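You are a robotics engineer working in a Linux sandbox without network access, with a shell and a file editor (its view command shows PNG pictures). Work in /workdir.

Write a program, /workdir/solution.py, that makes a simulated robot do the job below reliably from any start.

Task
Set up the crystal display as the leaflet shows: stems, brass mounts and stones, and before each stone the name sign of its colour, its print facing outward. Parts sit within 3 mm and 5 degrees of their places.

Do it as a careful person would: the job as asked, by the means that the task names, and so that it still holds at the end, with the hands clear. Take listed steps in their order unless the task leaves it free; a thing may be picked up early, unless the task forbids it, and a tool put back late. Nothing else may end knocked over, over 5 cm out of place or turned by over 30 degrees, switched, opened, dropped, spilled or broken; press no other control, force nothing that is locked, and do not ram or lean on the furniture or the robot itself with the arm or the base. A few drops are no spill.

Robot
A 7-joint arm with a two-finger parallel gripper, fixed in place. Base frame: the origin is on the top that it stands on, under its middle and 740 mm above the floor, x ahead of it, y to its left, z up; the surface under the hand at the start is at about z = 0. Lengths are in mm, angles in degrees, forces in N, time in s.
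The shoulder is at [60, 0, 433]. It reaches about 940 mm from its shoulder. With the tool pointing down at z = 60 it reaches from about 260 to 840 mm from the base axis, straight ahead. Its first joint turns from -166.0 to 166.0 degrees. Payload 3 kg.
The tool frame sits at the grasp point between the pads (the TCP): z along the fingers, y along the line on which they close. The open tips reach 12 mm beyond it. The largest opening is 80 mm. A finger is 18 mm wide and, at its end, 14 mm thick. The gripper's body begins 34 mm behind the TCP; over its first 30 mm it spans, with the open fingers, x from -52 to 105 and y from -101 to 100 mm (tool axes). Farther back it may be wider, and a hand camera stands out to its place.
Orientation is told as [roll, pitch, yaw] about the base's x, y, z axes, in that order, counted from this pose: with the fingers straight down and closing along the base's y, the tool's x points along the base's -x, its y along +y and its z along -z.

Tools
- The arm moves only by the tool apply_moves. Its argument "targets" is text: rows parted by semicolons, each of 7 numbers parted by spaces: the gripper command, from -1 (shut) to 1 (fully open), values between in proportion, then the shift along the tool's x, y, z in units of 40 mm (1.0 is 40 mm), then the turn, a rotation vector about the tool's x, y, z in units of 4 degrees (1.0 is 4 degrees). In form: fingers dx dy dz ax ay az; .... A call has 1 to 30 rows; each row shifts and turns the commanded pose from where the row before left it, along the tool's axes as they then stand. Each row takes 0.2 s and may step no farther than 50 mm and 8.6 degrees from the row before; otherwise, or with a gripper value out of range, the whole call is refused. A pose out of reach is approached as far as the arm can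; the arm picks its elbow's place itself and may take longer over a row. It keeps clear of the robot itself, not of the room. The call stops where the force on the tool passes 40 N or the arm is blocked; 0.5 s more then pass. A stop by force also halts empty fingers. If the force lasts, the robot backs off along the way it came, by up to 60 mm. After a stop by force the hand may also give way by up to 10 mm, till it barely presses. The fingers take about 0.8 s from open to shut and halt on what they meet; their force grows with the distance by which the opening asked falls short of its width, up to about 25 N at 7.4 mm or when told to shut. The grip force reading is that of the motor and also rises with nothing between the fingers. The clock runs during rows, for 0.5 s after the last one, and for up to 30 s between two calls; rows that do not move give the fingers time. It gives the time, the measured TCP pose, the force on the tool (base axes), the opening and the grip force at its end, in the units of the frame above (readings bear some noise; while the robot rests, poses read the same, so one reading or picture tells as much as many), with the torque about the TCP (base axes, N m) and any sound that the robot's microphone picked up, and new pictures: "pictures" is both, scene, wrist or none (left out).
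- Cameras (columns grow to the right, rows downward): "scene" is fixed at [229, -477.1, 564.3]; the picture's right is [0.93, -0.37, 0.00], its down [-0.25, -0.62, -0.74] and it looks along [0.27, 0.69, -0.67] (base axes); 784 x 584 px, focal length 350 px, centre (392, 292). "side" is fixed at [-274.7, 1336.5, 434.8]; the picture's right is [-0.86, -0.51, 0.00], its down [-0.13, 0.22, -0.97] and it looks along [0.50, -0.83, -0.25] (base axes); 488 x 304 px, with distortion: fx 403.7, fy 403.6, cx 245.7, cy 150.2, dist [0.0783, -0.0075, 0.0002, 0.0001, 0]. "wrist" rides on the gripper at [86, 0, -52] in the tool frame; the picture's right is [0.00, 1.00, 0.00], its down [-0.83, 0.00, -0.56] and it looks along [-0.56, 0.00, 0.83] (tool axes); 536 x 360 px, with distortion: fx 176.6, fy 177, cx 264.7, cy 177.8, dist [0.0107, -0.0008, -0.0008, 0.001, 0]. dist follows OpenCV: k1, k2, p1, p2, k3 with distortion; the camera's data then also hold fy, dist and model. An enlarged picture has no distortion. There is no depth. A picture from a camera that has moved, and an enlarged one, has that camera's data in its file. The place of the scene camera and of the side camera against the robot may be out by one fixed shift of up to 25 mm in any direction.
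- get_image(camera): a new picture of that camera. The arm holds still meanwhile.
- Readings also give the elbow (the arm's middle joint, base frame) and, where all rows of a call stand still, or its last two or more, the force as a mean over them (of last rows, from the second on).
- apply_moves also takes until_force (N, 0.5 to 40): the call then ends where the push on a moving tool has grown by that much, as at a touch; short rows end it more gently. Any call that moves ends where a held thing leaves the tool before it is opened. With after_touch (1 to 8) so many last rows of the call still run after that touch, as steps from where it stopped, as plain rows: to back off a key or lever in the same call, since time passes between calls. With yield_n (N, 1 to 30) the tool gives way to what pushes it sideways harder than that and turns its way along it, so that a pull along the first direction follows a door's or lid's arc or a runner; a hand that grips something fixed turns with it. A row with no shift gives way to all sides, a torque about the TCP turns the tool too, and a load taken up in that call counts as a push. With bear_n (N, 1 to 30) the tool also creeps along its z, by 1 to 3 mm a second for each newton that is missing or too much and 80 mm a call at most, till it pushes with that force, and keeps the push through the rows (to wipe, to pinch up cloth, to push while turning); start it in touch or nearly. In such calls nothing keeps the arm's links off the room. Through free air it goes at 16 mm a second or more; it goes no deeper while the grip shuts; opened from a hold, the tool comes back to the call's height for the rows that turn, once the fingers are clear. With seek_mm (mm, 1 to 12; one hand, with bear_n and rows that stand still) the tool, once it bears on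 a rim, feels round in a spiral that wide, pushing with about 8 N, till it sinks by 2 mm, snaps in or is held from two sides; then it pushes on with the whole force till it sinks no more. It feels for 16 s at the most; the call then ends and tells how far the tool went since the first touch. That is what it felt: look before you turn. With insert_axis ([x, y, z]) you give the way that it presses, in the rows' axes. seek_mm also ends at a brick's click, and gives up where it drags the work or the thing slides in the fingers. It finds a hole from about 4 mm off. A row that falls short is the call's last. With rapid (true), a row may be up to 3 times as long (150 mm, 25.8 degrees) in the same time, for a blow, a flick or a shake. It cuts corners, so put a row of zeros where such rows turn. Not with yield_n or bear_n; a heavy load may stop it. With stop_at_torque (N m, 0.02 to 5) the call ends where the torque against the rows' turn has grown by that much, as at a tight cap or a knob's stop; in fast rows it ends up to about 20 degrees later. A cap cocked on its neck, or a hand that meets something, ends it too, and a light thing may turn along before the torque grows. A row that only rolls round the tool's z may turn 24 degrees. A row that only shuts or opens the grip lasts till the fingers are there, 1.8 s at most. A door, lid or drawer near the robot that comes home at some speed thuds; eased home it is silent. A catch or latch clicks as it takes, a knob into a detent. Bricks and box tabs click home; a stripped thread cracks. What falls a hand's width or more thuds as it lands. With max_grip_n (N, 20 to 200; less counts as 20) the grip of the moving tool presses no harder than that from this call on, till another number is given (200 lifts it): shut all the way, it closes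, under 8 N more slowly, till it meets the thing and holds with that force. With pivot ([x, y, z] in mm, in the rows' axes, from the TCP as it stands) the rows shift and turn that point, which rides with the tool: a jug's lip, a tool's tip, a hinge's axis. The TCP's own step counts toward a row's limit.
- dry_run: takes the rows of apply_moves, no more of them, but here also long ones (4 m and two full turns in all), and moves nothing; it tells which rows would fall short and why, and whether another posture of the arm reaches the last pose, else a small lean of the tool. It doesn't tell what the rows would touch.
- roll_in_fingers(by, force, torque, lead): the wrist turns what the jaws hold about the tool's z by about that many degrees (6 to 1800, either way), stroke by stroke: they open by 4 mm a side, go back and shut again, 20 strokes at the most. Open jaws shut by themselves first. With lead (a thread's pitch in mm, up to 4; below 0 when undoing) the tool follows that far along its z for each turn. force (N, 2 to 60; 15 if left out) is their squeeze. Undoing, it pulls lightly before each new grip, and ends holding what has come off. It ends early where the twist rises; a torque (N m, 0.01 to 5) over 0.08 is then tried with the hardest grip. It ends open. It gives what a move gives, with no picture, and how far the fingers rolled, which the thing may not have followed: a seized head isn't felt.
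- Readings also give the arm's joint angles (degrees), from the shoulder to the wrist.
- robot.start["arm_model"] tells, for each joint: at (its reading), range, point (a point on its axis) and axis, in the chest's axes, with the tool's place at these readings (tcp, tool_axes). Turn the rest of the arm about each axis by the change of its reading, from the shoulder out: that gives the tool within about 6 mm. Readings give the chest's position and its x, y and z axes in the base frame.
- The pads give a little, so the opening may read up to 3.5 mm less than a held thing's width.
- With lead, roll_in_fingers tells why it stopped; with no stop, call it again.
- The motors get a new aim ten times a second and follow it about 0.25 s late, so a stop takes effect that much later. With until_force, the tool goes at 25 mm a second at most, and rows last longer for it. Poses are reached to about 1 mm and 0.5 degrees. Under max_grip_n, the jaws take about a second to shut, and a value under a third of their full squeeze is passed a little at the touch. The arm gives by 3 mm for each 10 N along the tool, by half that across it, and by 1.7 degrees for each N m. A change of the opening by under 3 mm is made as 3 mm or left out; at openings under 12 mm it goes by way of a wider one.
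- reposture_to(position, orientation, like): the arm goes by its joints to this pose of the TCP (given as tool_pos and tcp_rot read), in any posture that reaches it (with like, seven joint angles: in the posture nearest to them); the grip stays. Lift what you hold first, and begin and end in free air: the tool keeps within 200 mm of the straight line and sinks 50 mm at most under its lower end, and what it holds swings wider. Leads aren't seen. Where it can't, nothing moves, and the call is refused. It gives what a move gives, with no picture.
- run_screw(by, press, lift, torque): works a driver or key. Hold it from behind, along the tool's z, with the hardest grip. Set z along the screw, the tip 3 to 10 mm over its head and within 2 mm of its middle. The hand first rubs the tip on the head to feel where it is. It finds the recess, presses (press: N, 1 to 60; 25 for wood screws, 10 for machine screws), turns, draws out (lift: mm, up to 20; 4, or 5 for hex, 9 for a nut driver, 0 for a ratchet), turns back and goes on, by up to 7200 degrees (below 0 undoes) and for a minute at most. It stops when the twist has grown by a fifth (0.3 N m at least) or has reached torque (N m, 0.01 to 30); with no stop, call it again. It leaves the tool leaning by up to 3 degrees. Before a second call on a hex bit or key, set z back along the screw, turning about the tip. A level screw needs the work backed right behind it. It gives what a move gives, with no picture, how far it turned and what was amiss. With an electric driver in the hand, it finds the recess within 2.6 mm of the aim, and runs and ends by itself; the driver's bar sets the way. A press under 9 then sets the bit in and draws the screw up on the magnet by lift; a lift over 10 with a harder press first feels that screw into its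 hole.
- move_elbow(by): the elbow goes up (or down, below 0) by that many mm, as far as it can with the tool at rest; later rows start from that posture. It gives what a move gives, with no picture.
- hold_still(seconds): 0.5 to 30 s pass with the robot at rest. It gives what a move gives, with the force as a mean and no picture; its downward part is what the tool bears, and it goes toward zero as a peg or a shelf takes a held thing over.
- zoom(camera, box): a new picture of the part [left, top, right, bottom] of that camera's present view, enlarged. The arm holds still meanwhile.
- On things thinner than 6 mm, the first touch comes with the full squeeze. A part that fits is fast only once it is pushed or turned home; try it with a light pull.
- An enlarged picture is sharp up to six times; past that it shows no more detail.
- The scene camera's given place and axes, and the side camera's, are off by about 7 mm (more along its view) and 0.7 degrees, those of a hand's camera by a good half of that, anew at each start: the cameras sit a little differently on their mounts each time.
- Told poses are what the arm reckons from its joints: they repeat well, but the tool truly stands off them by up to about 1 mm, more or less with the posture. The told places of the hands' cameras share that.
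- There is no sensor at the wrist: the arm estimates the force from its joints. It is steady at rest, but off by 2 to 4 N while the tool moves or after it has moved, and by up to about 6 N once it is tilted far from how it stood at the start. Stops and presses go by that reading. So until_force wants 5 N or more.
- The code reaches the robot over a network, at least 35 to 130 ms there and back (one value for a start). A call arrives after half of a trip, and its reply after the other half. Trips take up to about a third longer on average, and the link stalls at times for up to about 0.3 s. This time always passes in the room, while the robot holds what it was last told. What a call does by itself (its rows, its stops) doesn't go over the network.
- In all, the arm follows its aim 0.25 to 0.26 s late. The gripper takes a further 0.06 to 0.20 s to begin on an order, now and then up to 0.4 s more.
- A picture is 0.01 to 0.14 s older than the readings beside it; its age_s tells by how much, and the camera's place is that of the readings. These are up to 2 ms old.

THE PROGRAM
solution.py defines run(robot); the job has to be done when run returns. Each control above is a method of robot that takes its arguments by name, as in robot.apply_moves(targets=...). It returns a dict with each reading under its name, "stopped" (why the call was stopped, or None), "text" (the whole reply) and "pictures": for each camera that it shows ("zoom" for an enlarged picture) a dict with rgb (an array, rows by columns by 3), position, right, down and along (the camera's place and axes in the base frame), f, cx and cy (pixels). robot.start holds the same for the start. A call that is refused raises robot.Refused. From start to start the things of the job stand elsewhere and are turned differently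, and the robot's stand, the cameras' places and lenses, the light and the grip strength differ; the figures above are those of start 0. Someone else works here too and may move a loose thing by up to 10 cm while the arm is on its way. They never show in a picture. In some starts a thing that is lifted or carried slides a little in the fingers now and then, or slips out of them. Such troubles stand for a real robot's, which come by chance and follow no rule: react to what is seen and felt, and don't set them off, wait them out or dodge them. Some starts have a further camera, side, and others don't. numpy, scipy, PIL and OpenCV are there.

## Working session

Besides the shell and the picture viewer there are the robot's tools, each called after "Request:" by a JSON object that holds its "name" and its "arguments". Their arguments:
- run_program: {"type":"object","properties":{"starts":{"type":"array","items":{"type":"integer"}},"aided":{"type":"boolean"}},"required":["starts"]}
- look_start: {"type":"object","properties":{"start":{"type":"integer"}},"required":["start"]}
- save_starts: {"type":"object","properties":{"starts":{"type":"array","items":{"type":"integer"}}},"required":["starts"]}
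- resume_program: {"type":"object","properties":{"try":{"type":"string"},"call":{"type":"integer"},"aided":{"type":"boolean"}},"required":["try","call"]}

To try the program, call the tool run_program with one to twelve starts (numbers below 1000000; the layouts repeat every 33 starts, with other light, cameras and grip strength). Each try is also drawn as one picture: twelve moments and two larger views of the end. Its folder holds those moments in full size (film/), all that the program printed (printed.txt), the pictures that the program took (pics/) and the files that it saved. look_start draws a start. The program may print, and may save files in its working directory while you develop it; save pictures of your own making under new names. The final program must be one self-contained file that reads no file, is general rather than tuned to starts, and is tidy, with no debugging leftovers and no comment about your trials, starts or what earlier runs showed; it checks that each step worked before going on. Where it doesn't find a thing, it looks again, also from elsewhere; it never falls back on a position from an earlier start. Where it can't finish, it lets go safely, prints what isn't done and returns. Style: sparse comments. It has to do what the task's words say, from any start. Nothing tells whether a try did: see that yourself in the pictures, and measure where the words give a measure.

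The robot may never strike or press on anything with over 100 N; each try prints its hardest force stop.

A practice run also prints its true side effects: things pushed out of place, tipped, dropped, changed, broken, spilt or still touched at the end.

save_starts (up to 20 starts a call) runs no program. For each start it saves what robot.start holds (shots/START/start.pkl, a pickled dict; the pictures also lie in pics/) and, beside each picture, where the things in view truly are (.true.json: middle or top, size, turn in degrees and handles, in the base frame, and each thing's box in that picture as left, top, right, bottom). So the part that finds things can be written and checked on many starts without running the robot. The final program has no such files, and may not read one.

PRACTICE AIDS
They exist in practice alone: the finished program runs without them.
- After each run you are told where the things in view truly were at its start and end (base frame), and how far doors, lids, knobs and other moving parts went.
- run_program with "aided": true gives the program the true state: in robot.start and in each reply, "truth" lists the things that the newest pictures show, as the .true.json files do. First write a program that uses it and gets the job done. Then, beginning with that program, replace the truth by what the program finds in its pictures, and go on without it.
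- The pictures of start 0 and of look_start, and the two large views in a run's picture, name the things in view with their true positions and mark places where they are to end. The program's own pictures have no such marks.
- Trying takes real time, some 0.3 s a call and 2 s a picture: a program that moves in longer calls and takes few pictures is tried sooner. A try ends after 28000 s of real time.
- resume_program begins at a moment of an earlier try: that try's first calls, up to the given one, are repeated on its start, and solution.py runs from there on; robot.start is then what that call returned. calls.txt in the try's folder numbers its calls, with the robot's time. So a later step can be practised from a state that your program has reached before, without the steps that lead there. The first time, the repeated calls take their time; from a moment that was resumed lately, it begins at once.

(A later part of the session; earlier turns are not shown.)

View /tmp/a.png

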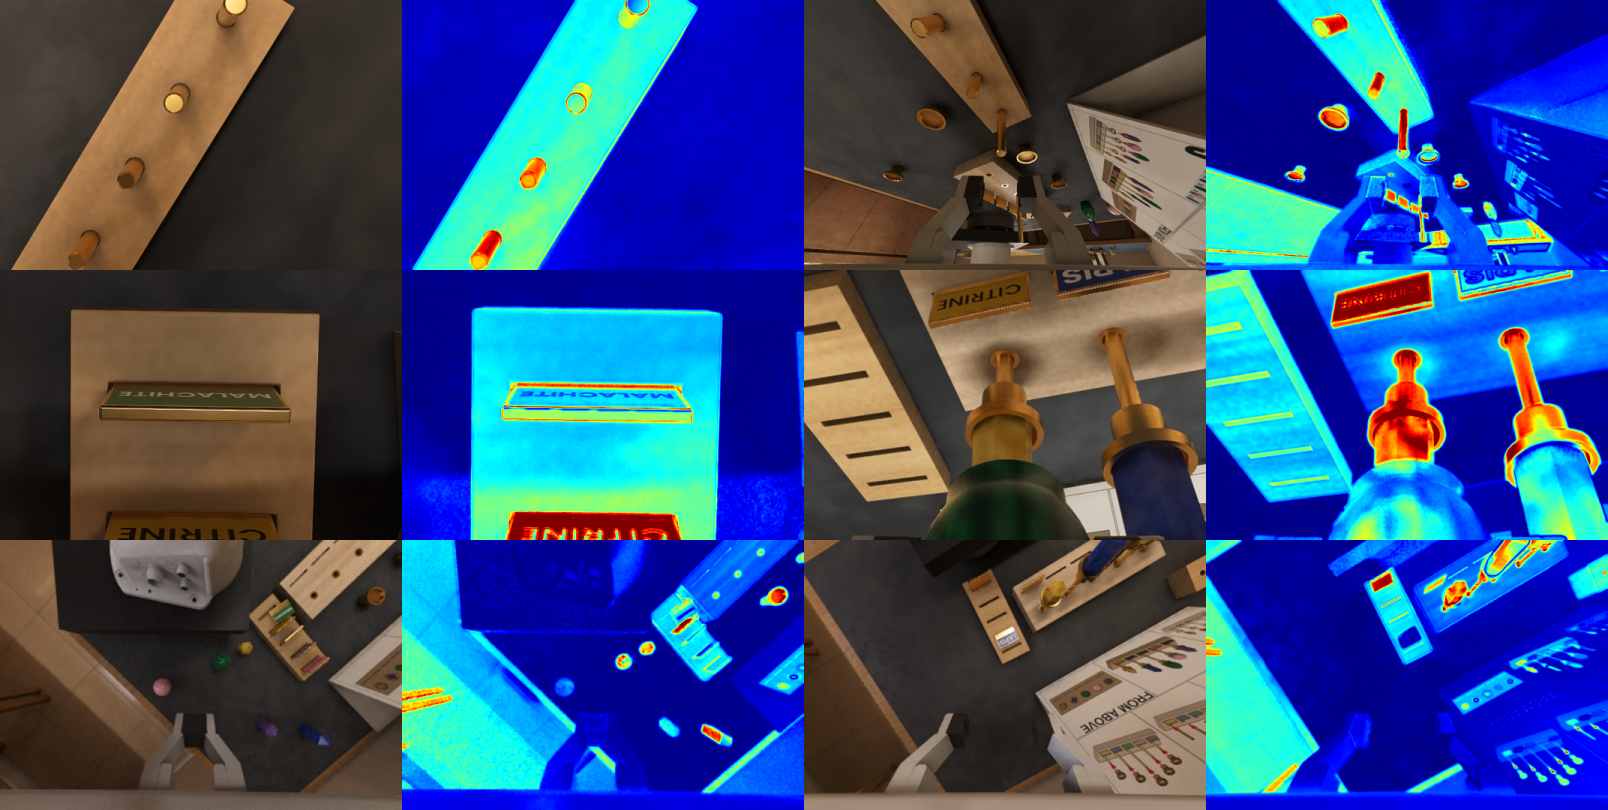

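```bash
cd /workdir; wc -l src/*.py dev/*.py; ls
```

```text
   157 src/10_kin.py
   120 src/20_view.py
   187 src/30_shapes.py
   127 src/40_fit.py
   108 src/45_layout.py
   197 src/47_scene.py
    37 src/48_leaflet.py
   203 src/50_plan.py
   208 src/55_grasp.py
    80 src/60_arm.py
   303 src/70_job.py
   242 src/80_build.py
   261 src/90_run.py
    18 dev/chk.py
    25 dev/dims.py
    25 dev/dims2.py
    39 dev/e10.py
     7 dev/e2.py
    31 dev/e3.py
    25 dev/e4.py
    52 dev/e5.py
     6 dev/e6.py
    17 dev/e7.py
    18 dev/e8.py
    33 dev/e9.py
     9 dev/ed.py
    16 dev/k0.py
    43 dev/lib.py
    52 dev/log.py
    30 dev/log2.py
    10 dev/mkworlds.py
    52 dev/pfit.py
    11 dev/scores.py
     9 dev/sheet.py
    13 dev/show.py
    18 dev/t1.py
     8 dev/t10.py
     4 dev/t11.py
    29 dev/t12.py
    11 dev/t13.py
    24 dev/t14.py
    19 dev/t15.py
    23 dev/t16.py
     5 dev/t17.py
    25 dev/t18.py
     5 dev/t19.py
    15 dev/t2.py
     3 dev/t20.py
    18 dev/t21.py
    10 dev/t22.py
    48 dev/t23.py
    15 dev/t24.py
    19 dev/t25.py
    10 dev/t26.py
    27 dev/t3.py
    33 dev/t4.py
    10 dev/t5.py
    22 dev/t6.py
     8 dev/t7.py
    22 dev/t8.py
     4 dev/t9.py
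    18 dev/tri.py
    18 dev/truthlog.py
    39 dev/x1.py
  3281 total
dev
mk.sh
pics
runs
shots
solution.py
src
start0
```

```bash
cd /workdir; cat src/10_kin.py src/20_view.py src/30_shapes.py
```

```text
import contextlib
import itertools
from typing import NamedTuple

import cv2
import numpy as np
from scipy import ndimage, optimize, signal
from scipy.spatial import ConvexHull
from scipy.spatial.transform import Rotation

# ---------------------------------------------------------------- poses

X, Y, Z = np.eye(3)
DOWN = np.diag([-1.0, 1.0, -1.0])


def unit(v):
    v = np.asarray(v, float)
    return v / np.maximum(np.linalg.norm(v, axis=-1, keepdims=True), 1e-12)


def turn(axis, deg):
    return Rotation.from_rotvec(np.asarray(axis, float) * deg, degrees=True).as_matrix()


def pose(p=(0, 0, 0), R=None):
    T = np.eye(4)
    T[:3, 3] = p
    if R is not None:
        T[:3, :3] = R
    return T


def upright(x, y, z=0.0, yaw=0.0):
    return pose((x, y, z), turn(Z, yaw))


def inv(T):
    return pose(-T[:3, :3].T @ T[:3, 3], T[:3, :3].T)


def apply(T, pts):
    return np.asarray(pts, float) @ T[:3, :3].T + T[:3, 3]


def shifted(T, d):
    return pose(T[:3, 3] + d, T[:3, :3])


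def twist(v):
    """Pose from a shift in mm and a rotation vector in degrees."""
    return pose(v[:3], turn(v[3:], 1.0))


def rotvec(R):
    return Rotation.from_matrix(R).as_rotvec(degrees=True)


def yaw_of(T):
    return np.degrees(np.arctan2(T[1, 0], T[0, 0]))


def angle(a, b):
    return np.degrees(np.arccos(np.clip(unit(a) @ unit(b), -1, 1)))


def wrap(deg, period=360.0):
    return (deg + period / 2) % period - period / 2


# ---------------------------------------------------------------- arm kinematics

SHOULDER = np.array([60.0, 0.0, 433.0])
LINKS = [(0, 0, 0), (0, 0, -90), (0, 316, 90), (82.5, 0, 90), (-82.5, 384, -90), (0, 0, 90), (88, 207, 90)]
JOINT_MIN = np.array([-164.0, -70, -164, 6, -164, -33, -209])
JOINT_MAX = np.array([164.0, 99, 164, 174, 164, 179, 119])
JOINT_SIGN = np.array([1, 1, 1, -1, 1, -1, 1])
JOINT_ZERO = np.array([0, 0, 0, 0, 0, 180, 0])
FLIP = np.diag([-1.0, -1.0, 1.0])
QUARTER = {0: np.eye(3), 90: turn(X, 90).round(), -90: turn(X, -90).round()}


def about_z(rad):
    R = np.zeros(np.shape(rad) + (3, 3))
    R[..., 0, 0] = R[..., 1, 1] = np.cos(rad)
    R[..., 1, 0] = np.sin(rad)
    R[..., 0, 1] = -R[..., 1, 0]
    R[..., 2, 2] = 1
    return R


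def link_frames(q):
    """Origins (n, 7, 3) and axes (n, 7, 3, 3) of the links; the last is the tool."""
    t = np.radians(np.atleast_2d(q) * JOINT_SIGN + JOINT_ZERO)
    p, R = np.tile(SHOULDER, (len(t), 1)), np.tile(np.eye(3), (len(t), 1, 1))
    origins, axes = [], []
    for k, (a, d, alpha) in enumerate(LINKS):
        p = p + a * R[:, :, 0]
        R = R @ QUARTER[alpha] @ about_z(t[:, k])
        p = p + d * R[:, :, 2]
        origins.append(p)
        axes.append(R)
    axes[-1] = axes[-1] @ FLIP
    return np.stack(origins, 1), np.stack(axes, 1)


def tool_pose(q):
    p, R = link_frames(q)
    return pose(p[0, 6], R[0, 6])


def joint_room(q):
    return np.minimum(q - JOINT_MIN, JOINT_MAX - q)


def postures(T, step=3.0):
    """All joint sets that reach a tool pose, sampled over the last joint."""
    q7 = np.radians(np.tile(np.arange(JOINT_MIN[6], JOINT_MAX[6], step), 2))
    branch = np.repeat([1, -1], len(q7) // 2)
    R6 = T[:3, :3] @ FLIP @ about_z(-q7) @ QUARTER[-90]
    V = T[:3, 3] - 207 * T[:3, 2] - 88 * R6[:, :, 0] - SHOULDER
    upper, fore = np.hypot(82.5, 316), np.hypot(82.5, 384)
    bend = ((V ** 2).sum(1) - upper ** 2 - fore ** 2) / (2 * upper * fore)
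    q4 = -np.arccos(np.clip(bend, -1, 1)) - np.arctan2(82.5, 316) - np.arctan2(82.5, 384)
    vx = 82.5 * np.cos(q4) + 316 * np.sin(q4) - 82.5
    vy = -82.5 * np.sin(q4) + 316 * np.cos(q4) + 384
    V6 = np.einsum('nij,ni->nj', R6, V)
    ratio = vy / np.maximum(np.hypot(V6[:, 0], V6[:, 1]), 1e-9)
    q6 = np.arctan2(V6[:, 0], V6[:, 1]) + branch * np.arccos(np.clip(ratio, -1, 1))
    R5 = R6 @ about_z(-q6) @ QUARTER[-90]
    V5 = np.einsum('nij,ni->nj', R5, V)
    q5 = np.arctan2(-V5[:, 1] * np.sign(vx), V5[:, 0] * np.sign(vx))
    R3 = R5 @ about_z(-q5) @ QUARTER[90] @ about_z(-q4) @ QUARTER[-90]
    found = []
    for s in (1, -1):
        q1 = np.arctan2(s * R3[:, 1, 2], s * R3[:, 0, 2])
        q2 = s * np.arccos(np.clip(R3[:, 2, 2], -1, 1))
        q3 = np.arctan2(s * R3[:, 2, 1], -s * R3[:, 2, 0])
        q = (np.degrees(np.stack([q1, q2, q3, q4, q5, q6, q7], 1)) - JOINT_ZERO) * JOINT_SIGN
        q[:, :6] = wrap(q[:, :6])
        found.append(q[(abs(bend) < 1) & (abs(ratio) < 1) & (joint_room(q).min(1) > 0)])
    return np.concatenate(found)


def track(q, T, rounds=5):
    """Carries joint sets to a nearby tool pose by the least joint motion; also gives the miss in mm."""
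    q = np.atleast_2d(q).astype(float)
    for k in range(rounds + 1):
        p, R = link_frames(q)
        spin = Rotation.from_matrix(T[:3, :3] @ R[:, 6].transpose(0, 2, 1)).as_rotvec()
        error = np.concatenate([T[:3, 3] - p[:, 6], 300 * spin], 1)
        if k == rounds or abs(error).max() < 0.02:
            return q, np.linalg.norm(error, axis=1)
        axis = R[:, :, :, 2] * JOINT_SIGN[:, None]
        J = np.concatenate([np.cross(axis, p[:, 6:] - p), 300 * axis], 2)
        pull = np.linalg.solve(J.transpose(0, 2, 1) @ J + 9 * np.eye(6), error[..., None])
        q = np.clip(q + np.clip(np.degrees(J @ pull)[..., 0], -20, 20), JOINT_MIN, JOINT_MAX)


# ---------------------------------------------------------------- pictures

CAMERA = pose((86, 0, -52), np.stack([Y, unit([-0.8262, 0, -0.5634]), unit([-0.5634, 0, 0.8262])], 1))


class Block(NamedTuple):
    """A box, or a cylinder about its z, by its pose and half sizes."""
    T: np.ndarray
    half: np.ndarray
    round: bool = False

    def moved(self, T):
        return self._replace(T=T @ self.T)

    def grown(self, by):
        return self._replace(half=self.half + by)

    def distance(self, pts):
        c = abs((pts - self.T[:3, 3]) @ self.T[:3, :3])
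        if self.round:
            out = np.stack([np.hypot(c[..., 0], c[..., 1]), c[..., 2]], -1) - self.half[1:]
        else:
            out = c - self.half
        return np.sqrt((np.maximum(out, 0) ** 2).sum(-1)) + np.minimum(out.max(-1), 0)

    def hides(self, eye, pts):
        o = (eye - self.T[:3, 3]) @ self.T[:3, :3]
        d = (pts - eye) @ self.T[:3, :3]
        d = np.where(abs(d) < 1e-9, 1e-9, d)
        a, b = (-self.half - o) / d, (self.half - o) / d
        near, far = np.minimum(a, b).max(-1), np.maximum(a, b).min(-1)
        if self.round:
            dd = (d[..., :2] ** 2).sum(-1)
            mid = -(d[..., :2] @ o[:2]) / dd
            span = np.sqrt(np.maximum(mid ** 2 - (o[:2] @ o[:2] - self.half[0] ** 2) / dd, 0))
            near, far = np.maximum(near, mid - span), np.minimum(far, mid + span)
        return (near < far) & (near < 1) & (far > 0)


def box(low, high):
    low, high = np.array(low, float), np.array(high, float)
    return Block(pose((low + high) / 2), (high - low) / 2)


def under(z):
    return box((-3000, -3000, -100), (3000, 3000, z))


def drum(radius, low, high, x=0.0, y=0.0):
    return Block(pose((x, y, (low + high) / 2)), np.array([radius, radius, (high - low) / 2]), True)


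def hand_blocks(opening):
    blocks = [box((-23, -104, -100), (23, 104, -32))]
    for s in (-1, 1):
        blocks.append(Block(pose((0, s * (opening / 2 + 7.5), 2.5)), np.array([10.0, 8, 10])))
        blocks.append(Block(pose((0, s * (opening / 2 + 16), -21)), np.array([11.5, 12, 14])))
    return blocks


class View:
    """A picture of the wrist camera, with the pose it was taken from."""

    def __init__(self, picture, tool, opening):
        self.rgb = np.ascontiguousarray(picture['rgb'])
        axes = np.stack([picture['right'], picture['down'], picture['along']], 1)
        self.told = pose(picture['position'], Rotation.from_matrix(axes).as_matrix())
        self.focal = np.array([picture['f'], picture.get('fy', picture['f'])], float)
        self.centre = np.array([picture['cx'], picture['cy']], float) - 0.5
        self.dist = np.array(picture.get('dist', np.zeros(5)), float)
        self.size = np.array(self.rgb.shape[1::-1])
        self.tool, self.opening = tool, opening
        self.smooth = cv2.GaussianBlur(self.rgb.astype(np.float32), (0, 0), 0.7)
        self.mount(np.eye(4))

    def mount(self, error):
        self.T = self.told @ error
        self.eye = self.T[:3, 3]
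        return self

    def project(self, pts):
        c = (pts - self.eye) @ self.T[:3, :3]
        n = c[..., :2] / np.maximum(c[..., 2:], 1e-3)
        if self.dist.any():
            k1, k2, p1, p2, _ = self.dist
            x, y = np.clip(n[..., 0], -3, 3), np.clip(n[..., 1], -3, 3)
            r2 = x * x + y * y
            k = 1 + k1 * r2 + k2 * r2 * r2
            n = np.stack([x * k + 2 * p1 * x * y + p2 * (r2 + 2 * x * x),
                          y * k + p1 * (r2 + 2 * y * y) + 2 * p2 * x * y], -1)
        return np.clip(n * self.focal + self.centre, -2e4, 2e4)

    def rays(self, uv):
        K = np.array([[self.focal[0], 0, self.centre[0]], [0, self.focal[1], self.centre[1]], [0, 0, 1]])
        n = cv2.undistortPoints(np.asarray(uv, float).reshape(-1, 1, 2), K, self.dist).reshape(-1, 2)
        return unit(np.c_[n, np.ones(len(n))]) @ self.T[:3, :3].T

    def on_level(self, uv, z):
        d = self.rays(uv)
        return self.eye + d * (z - self.eye[2]) / np.minimum(d[:, 2:], -1e-3)

    def inside(self, uv, border=1):
        return ((uv >= border) & (uv <= self.size - 1 - border)).all(-1)

    def sees(self, pts, blocks=()):
        seen = self.inside(self.project(pts), 2)
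        for block in [b.moved(self.tool) for b in hand_blocks(self.opening)] + list(blocks):
            seen &= ~block.hides(self.eye, pts)
        return seen

    def sample(self, uv, image=None):
        image = self.smooth if image is None else image
        flat = uv.reshape(-1, uv.shape[-2], 2).astype(np.float32)
        out = cv2.remap(image, flat, None, cv2.INTER_LINEAR, borderMode=cv2.BORDER_REPLICATE)
        return out.reshape(uv.shape[:-1] + image.shape[2:])

    def colours(self, pts):
        return self.sample(self.project(pts))


# ---------------------------------------------------------------- shapes

def ring(radius, z, sides=48, x=0.0, y=0.0, phase=0.0):
    a = np.radians(phase + np.arange(sides) * 360 / sides)
    return np.stack([x + radius * np.cos(a), y + radius * np.sin(a), np.full(sides, float(z))], 1)


def lathe(profile, sides=48, phase=0.0):
    return np.concatenate([ring(r, z, sides if r else 1, phase=phase) for r, z in profile])


def frame(x0, x1, y0, y1, z):
    return np.array([[x0, y0, z], [x1, y0, z], [x1, y1, z], [x0, y1, z]], float)


def corners(block):
    x, y, z = block.half
    return apply(block.T, np.concatenate([frame(-x, x, -y, y, -z), frame(-x, x, -y, y, z)]))


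class Shape:
    """Convex bodies and loops drawn on their faces (anticlockwise from outside), with enclosing blocks."""

    def __init__(self, bodies, blocks, loops=(), crease=0.5):
        self.bodies, self.blocks, self.planes = bodies, blocks, []
        edges = []
        for points in bodies:
            hull = ConvexHull(points)
            face, side = np.nonzero(hull.neighbors > np.arange(len(hull.simplices))[:, None])
            n1, n2 = hull.equations[face, :3], hull.equations[hull.neighbors[face, side], :3]
            a, b = (points[hull.simplices[face, (side + k) % 3]] for k in (1, 2))
            fold = (n1 * n2).sum(1)
            edges.append(np.c_[a, b, n1, n2, crease * (fold < 0.93)][fold < 0.99999])
            self.planes.append(np.unique(hull.equations.round(5), axis=0))
        for loop in loops:
            normal = unit(np.cross(loop[1] - loop[0], loop[2] - loop[1]))
            edges.append(np.c_[loop, np.roll(loop, 1, 0), np.tile(np.r_[normal, normal, 1], (len(loop), 1))])
        self.edges = np.concatenate(edges)
        self.points = np.concatenate(bodies)
        self.height = self.points[:, 2].max()
        self.middle = (self.points.min(0) + self.points.max(0)) / 2
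        self.radius = np.linalg.norm(self.points - self.middle, axis=1).max()

    def hides(self, eye, pts):
        hidden = np.zeros(len(pts), bool)
        for planes in self.planes:
            slope = (pts - eye) @ planes[:, :3].T
            cut = -(planes[:, :3] @ eye + planes[:, 3] + 0.15) / np.where(abs(slope) < 1e-9, 1e-9, slope)
            near, far = np.where(slope < 0, cut, 0).max(1), np.where(slope < 0, 1, cut).min(1)
            hidden |= near < np.minimum(far, 1)
        return hidden

    def outline(self, eye, spacing):
        """Points, directions and weights of the edges seen from eye (all in the shape's frame)."""
        e = self.edges
        front = [((eye - e[:, :3]) * e[:, k:k + 3]).sum(1) > 0 for k in (6, 9)]
        worth = np.where(front[0] != front[1], 1.0, (front[0] & front[1]) * e[:, 12])
        e, worth = e[worth > 0], worth[worth > 0]
        count = np.ceil(np.linalg.norm(e[:, 3:6] - e[:, :3], axis=1) / spacing).astype(int)
        part = (np.arange(count.sum()) - np.repeat(count.cumsum() - count, count) + 0.5) / np.repeat(count, count)
        e, worth, count = (np.repeat(v, count, 0) for v in (e, worth, count))
        run = e[:, 3:6] - e[:, :3]
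        pts = e[:, :3] + part[:, None] * run
        way = unit(np.where(e[:, 12:] > 0, run, np.cross(e[:, 6:9] + e[:, 9:12], eye - pts)))
        weight = worth * np.linalg.norm(np.cross(way, unit(eye - pts)), axis=1) * abs((run * way).sum(1)) / count
        keep = weight > 0.02
        if len(self.planes) > 1:
            keep &= ~self.hides(eye, pts)
        return pts[keep], way[keep], weight[keep]


def slab(depth, length, low, high, loops=()):
    block = box((-depth / 2, -length / 2, low), (depth / 2, length / 2, high))
    return Shape([corners(block)], [block], loops)


def stem_shape(length):
    return Shape([lathe([(4, 0), (5, 1), (5, length - 1.2), (4, length)], 32)], [drum(5, 0, length)], crease=0.3)


def prism(sides, shoulder, height):
    return Shape([lathe([(15.35, 0), (14.55, shoulder), (0, height)], sides)], [drum(15.3, 0, height)])


def egg(radius, middle, half, taper):
    a = np.radians(np.arange(-48, 90, 9.2))
    profile = np.c_[radius * np.cos(a) * (1 - taper * np.sin(a)), middle + half * np.sin(a)]
    bodies = [lathe(list(profile) + [(0, middle + half)], 40), lathe([(15.1, 0), (15.1, 5.7)], 40)]
    return Shape(bodies, [drum(radius + 0.3, 6, middle + half), drum(15.2, 0, 6)], crease=0)


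# The base's frame: x from its front to its back, y to the left, origin under the middle.
BASE_TOP = 32.0
HOLE_X, SLOT_X = 18.0, -34.0
PLACES = 62.0 * np.arange(2, -3, -1)
BASE = slab(110, 320, 2, BASE_TOP,
            [ring(r, BASE_TOP, 24, HOLE_X, y) for y in PLACES for r in (5.2, 8.5)]
            + [frame(SLOT_X - 2.3, SLOT_X + 2.3, y - 25.3, y + 25.3, BASE_TOP) for y in PLACES])
STEM_RACK = slab(60, 250, 2, 37)
SIGN_RACK = slab(210, 75, 2, 20, [frame(x - 3.15, x + 3.15, -26.1, 26.1, 20) for x in range(-80, 81, 40)])
STEM_SEATS = [pose((0, 50 * k, 12)) for k in range(-2, 3)]
SIGN_SEATS = [pose((40 * k, 0, 11)) for k in range(-2, 3)]

MAT_HALF = np.array([378.0, 578.5])
MAT = slab(*2 * MAT_HALF, 0, 0.2)

SHEET_WIDTH, SHEET_HEIGHT, SHEET_LEAN = 424.0, 304.0, 29.5
SHEET = pose(R=turn(Y, SHEET_LEAN - 90))
LEAFLET = Shape([apply(SHEET, corners(box((0, -SHEET_WIDTH / 2, -1), (SHEET_HEIGHT, SHEET_WIDTH / 2, 0))))],
                [box((0, -SHEET_WIDTH / 2, -120), (SHEET_HEIGHT, SHEET_WIDTH / 2, 0)).moved(SHEET)])

PLATE = box((-200, -135, 70), (150, 215, 100))
STAND = [PLATE, drum(110, 0, 70), drum(35, 100, 1500, -172, 170), drum(75, 100, 245, 60),
         box((-100, -98, 100), (60, 98, 240))]


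class Grip(NamedTuple):
    """Where the fingers close: their turn about the part's axis, the spot on the part and its width there.

    The spot lies at pad (across, along) on the fingers; with a drop the part is let go that far above its seat."""
    yaw: float
    height: float
    width: float
    cost: float = 0.0
    aside: float = 0.0
    pad: tuple = (0, 0)
    drop: float = 0.0

    @property
    def spot(self):
        return turn(Z, self.yaw) @ [self.aside, 0, self.height]

    def held(self, tilt):
        """The part's pose in the tool, which leans by the tilt about its closing line."""
        R = turn(Z, self.yaw) @ turn(Y, tilt) @ DOWN
        return inv(pose(self.spot - R @ [self.pad[0], 0, self.pad[1]], R))


class Kind(NamedTuple):
    """A sort of part: its shape, the turns that leave it the same, its grips and how deep it sits in its seat."""
    name: str
    shape: Shape
    turns: np.ndarray
    grips: list
    depth: float


def every(step):
    return np.arange(0, 360, step, dtype=float)


def with_tips(*grips):
    """The grips, also with the part nearer to the fingers' tips and corners."""
    return [g._replace(pad=pad, cost=g.cost + cost) for g in grips
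            for pad, cost in (((0, 0), 0), ((0, 6), 1), ((5, 7), 3), ((-5, 7), 3))]


def sign_grips():
    faces = with_tips(*[Grip(90, 28, 4, 2 * (aside != 0), aside) for aside in (0, -17, 17)])
    ends = [Grip(0, 28, 50, 2.5), Grip(0, 28, 50, 4, pad=(0, 12), drop=9)]
    return [g._replace(yaw=g.yaw + flip) for g in faces + ends for flip in (0, 180)]


def crystal(sides, shoulder, height, grip):
    grips = [Grip(45, grip, 20.9)] if sides == 4 else [Grip(0, grip, 25.6), Grip(90, grip, 29.4, 2.5)]
    return Kind('stone', prism(sides, shoulder, height), every(360 / sides), with_tips(*grips), 6.0)


ANY = every(15)
PRINT = np.array([[-2.0, 24, 11], [-2, -24, 11], [-2, -24, 33], [-2, 24, 33]])
SIGN = Kind('sign', slab(4, 50, 0, 34, [PRINT]), every(360), sign_grips(), 9.0)
STEM_LENGTHS = (60, 60, 90, 90, 120)
STEMS = {n: Kind('stem', stem_shape(n), ANY, [Grip(0, n - h, 10, c) for h, c in ((22, 0), (14, 0.3), (5, 1.5))], 18.0)
         for n in set(STEM_LENGTHS)}
MOUNT = Kind('mount', Shape([lathe([(19.5, 20), (19.5, 26.2)]), lathe([(12, 0), (12, 20)])],
                            [drum(19.5, 20, 26.2), drum(12, 0, 20)], [ring(16.5, 26.2)]),
             ANY, with_tips(Grip(0, 23, 39)), 12.0)
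STONES = {
    'purple': crystal(6, 48, 66, 37),
    'pink': Kind('stone', egg(21.7, 22, 21.6, 0), ANY, with_tips(Grip(0, 23, 43)), 6.0),
    'green': Kind('stone', egg(20, 27, 30.7, 0.077), ANY, with_tips(Grip(0, 27, 40)), 6.0),
    'blue': crystal(4, 58, 70, 42),
    'yellow': crystal(6, 32, 52, 24),
}
HUES = {'purple': 280, 'pink': 352, 'green': 140, 'blue': 226, 'yellow': 42}
```

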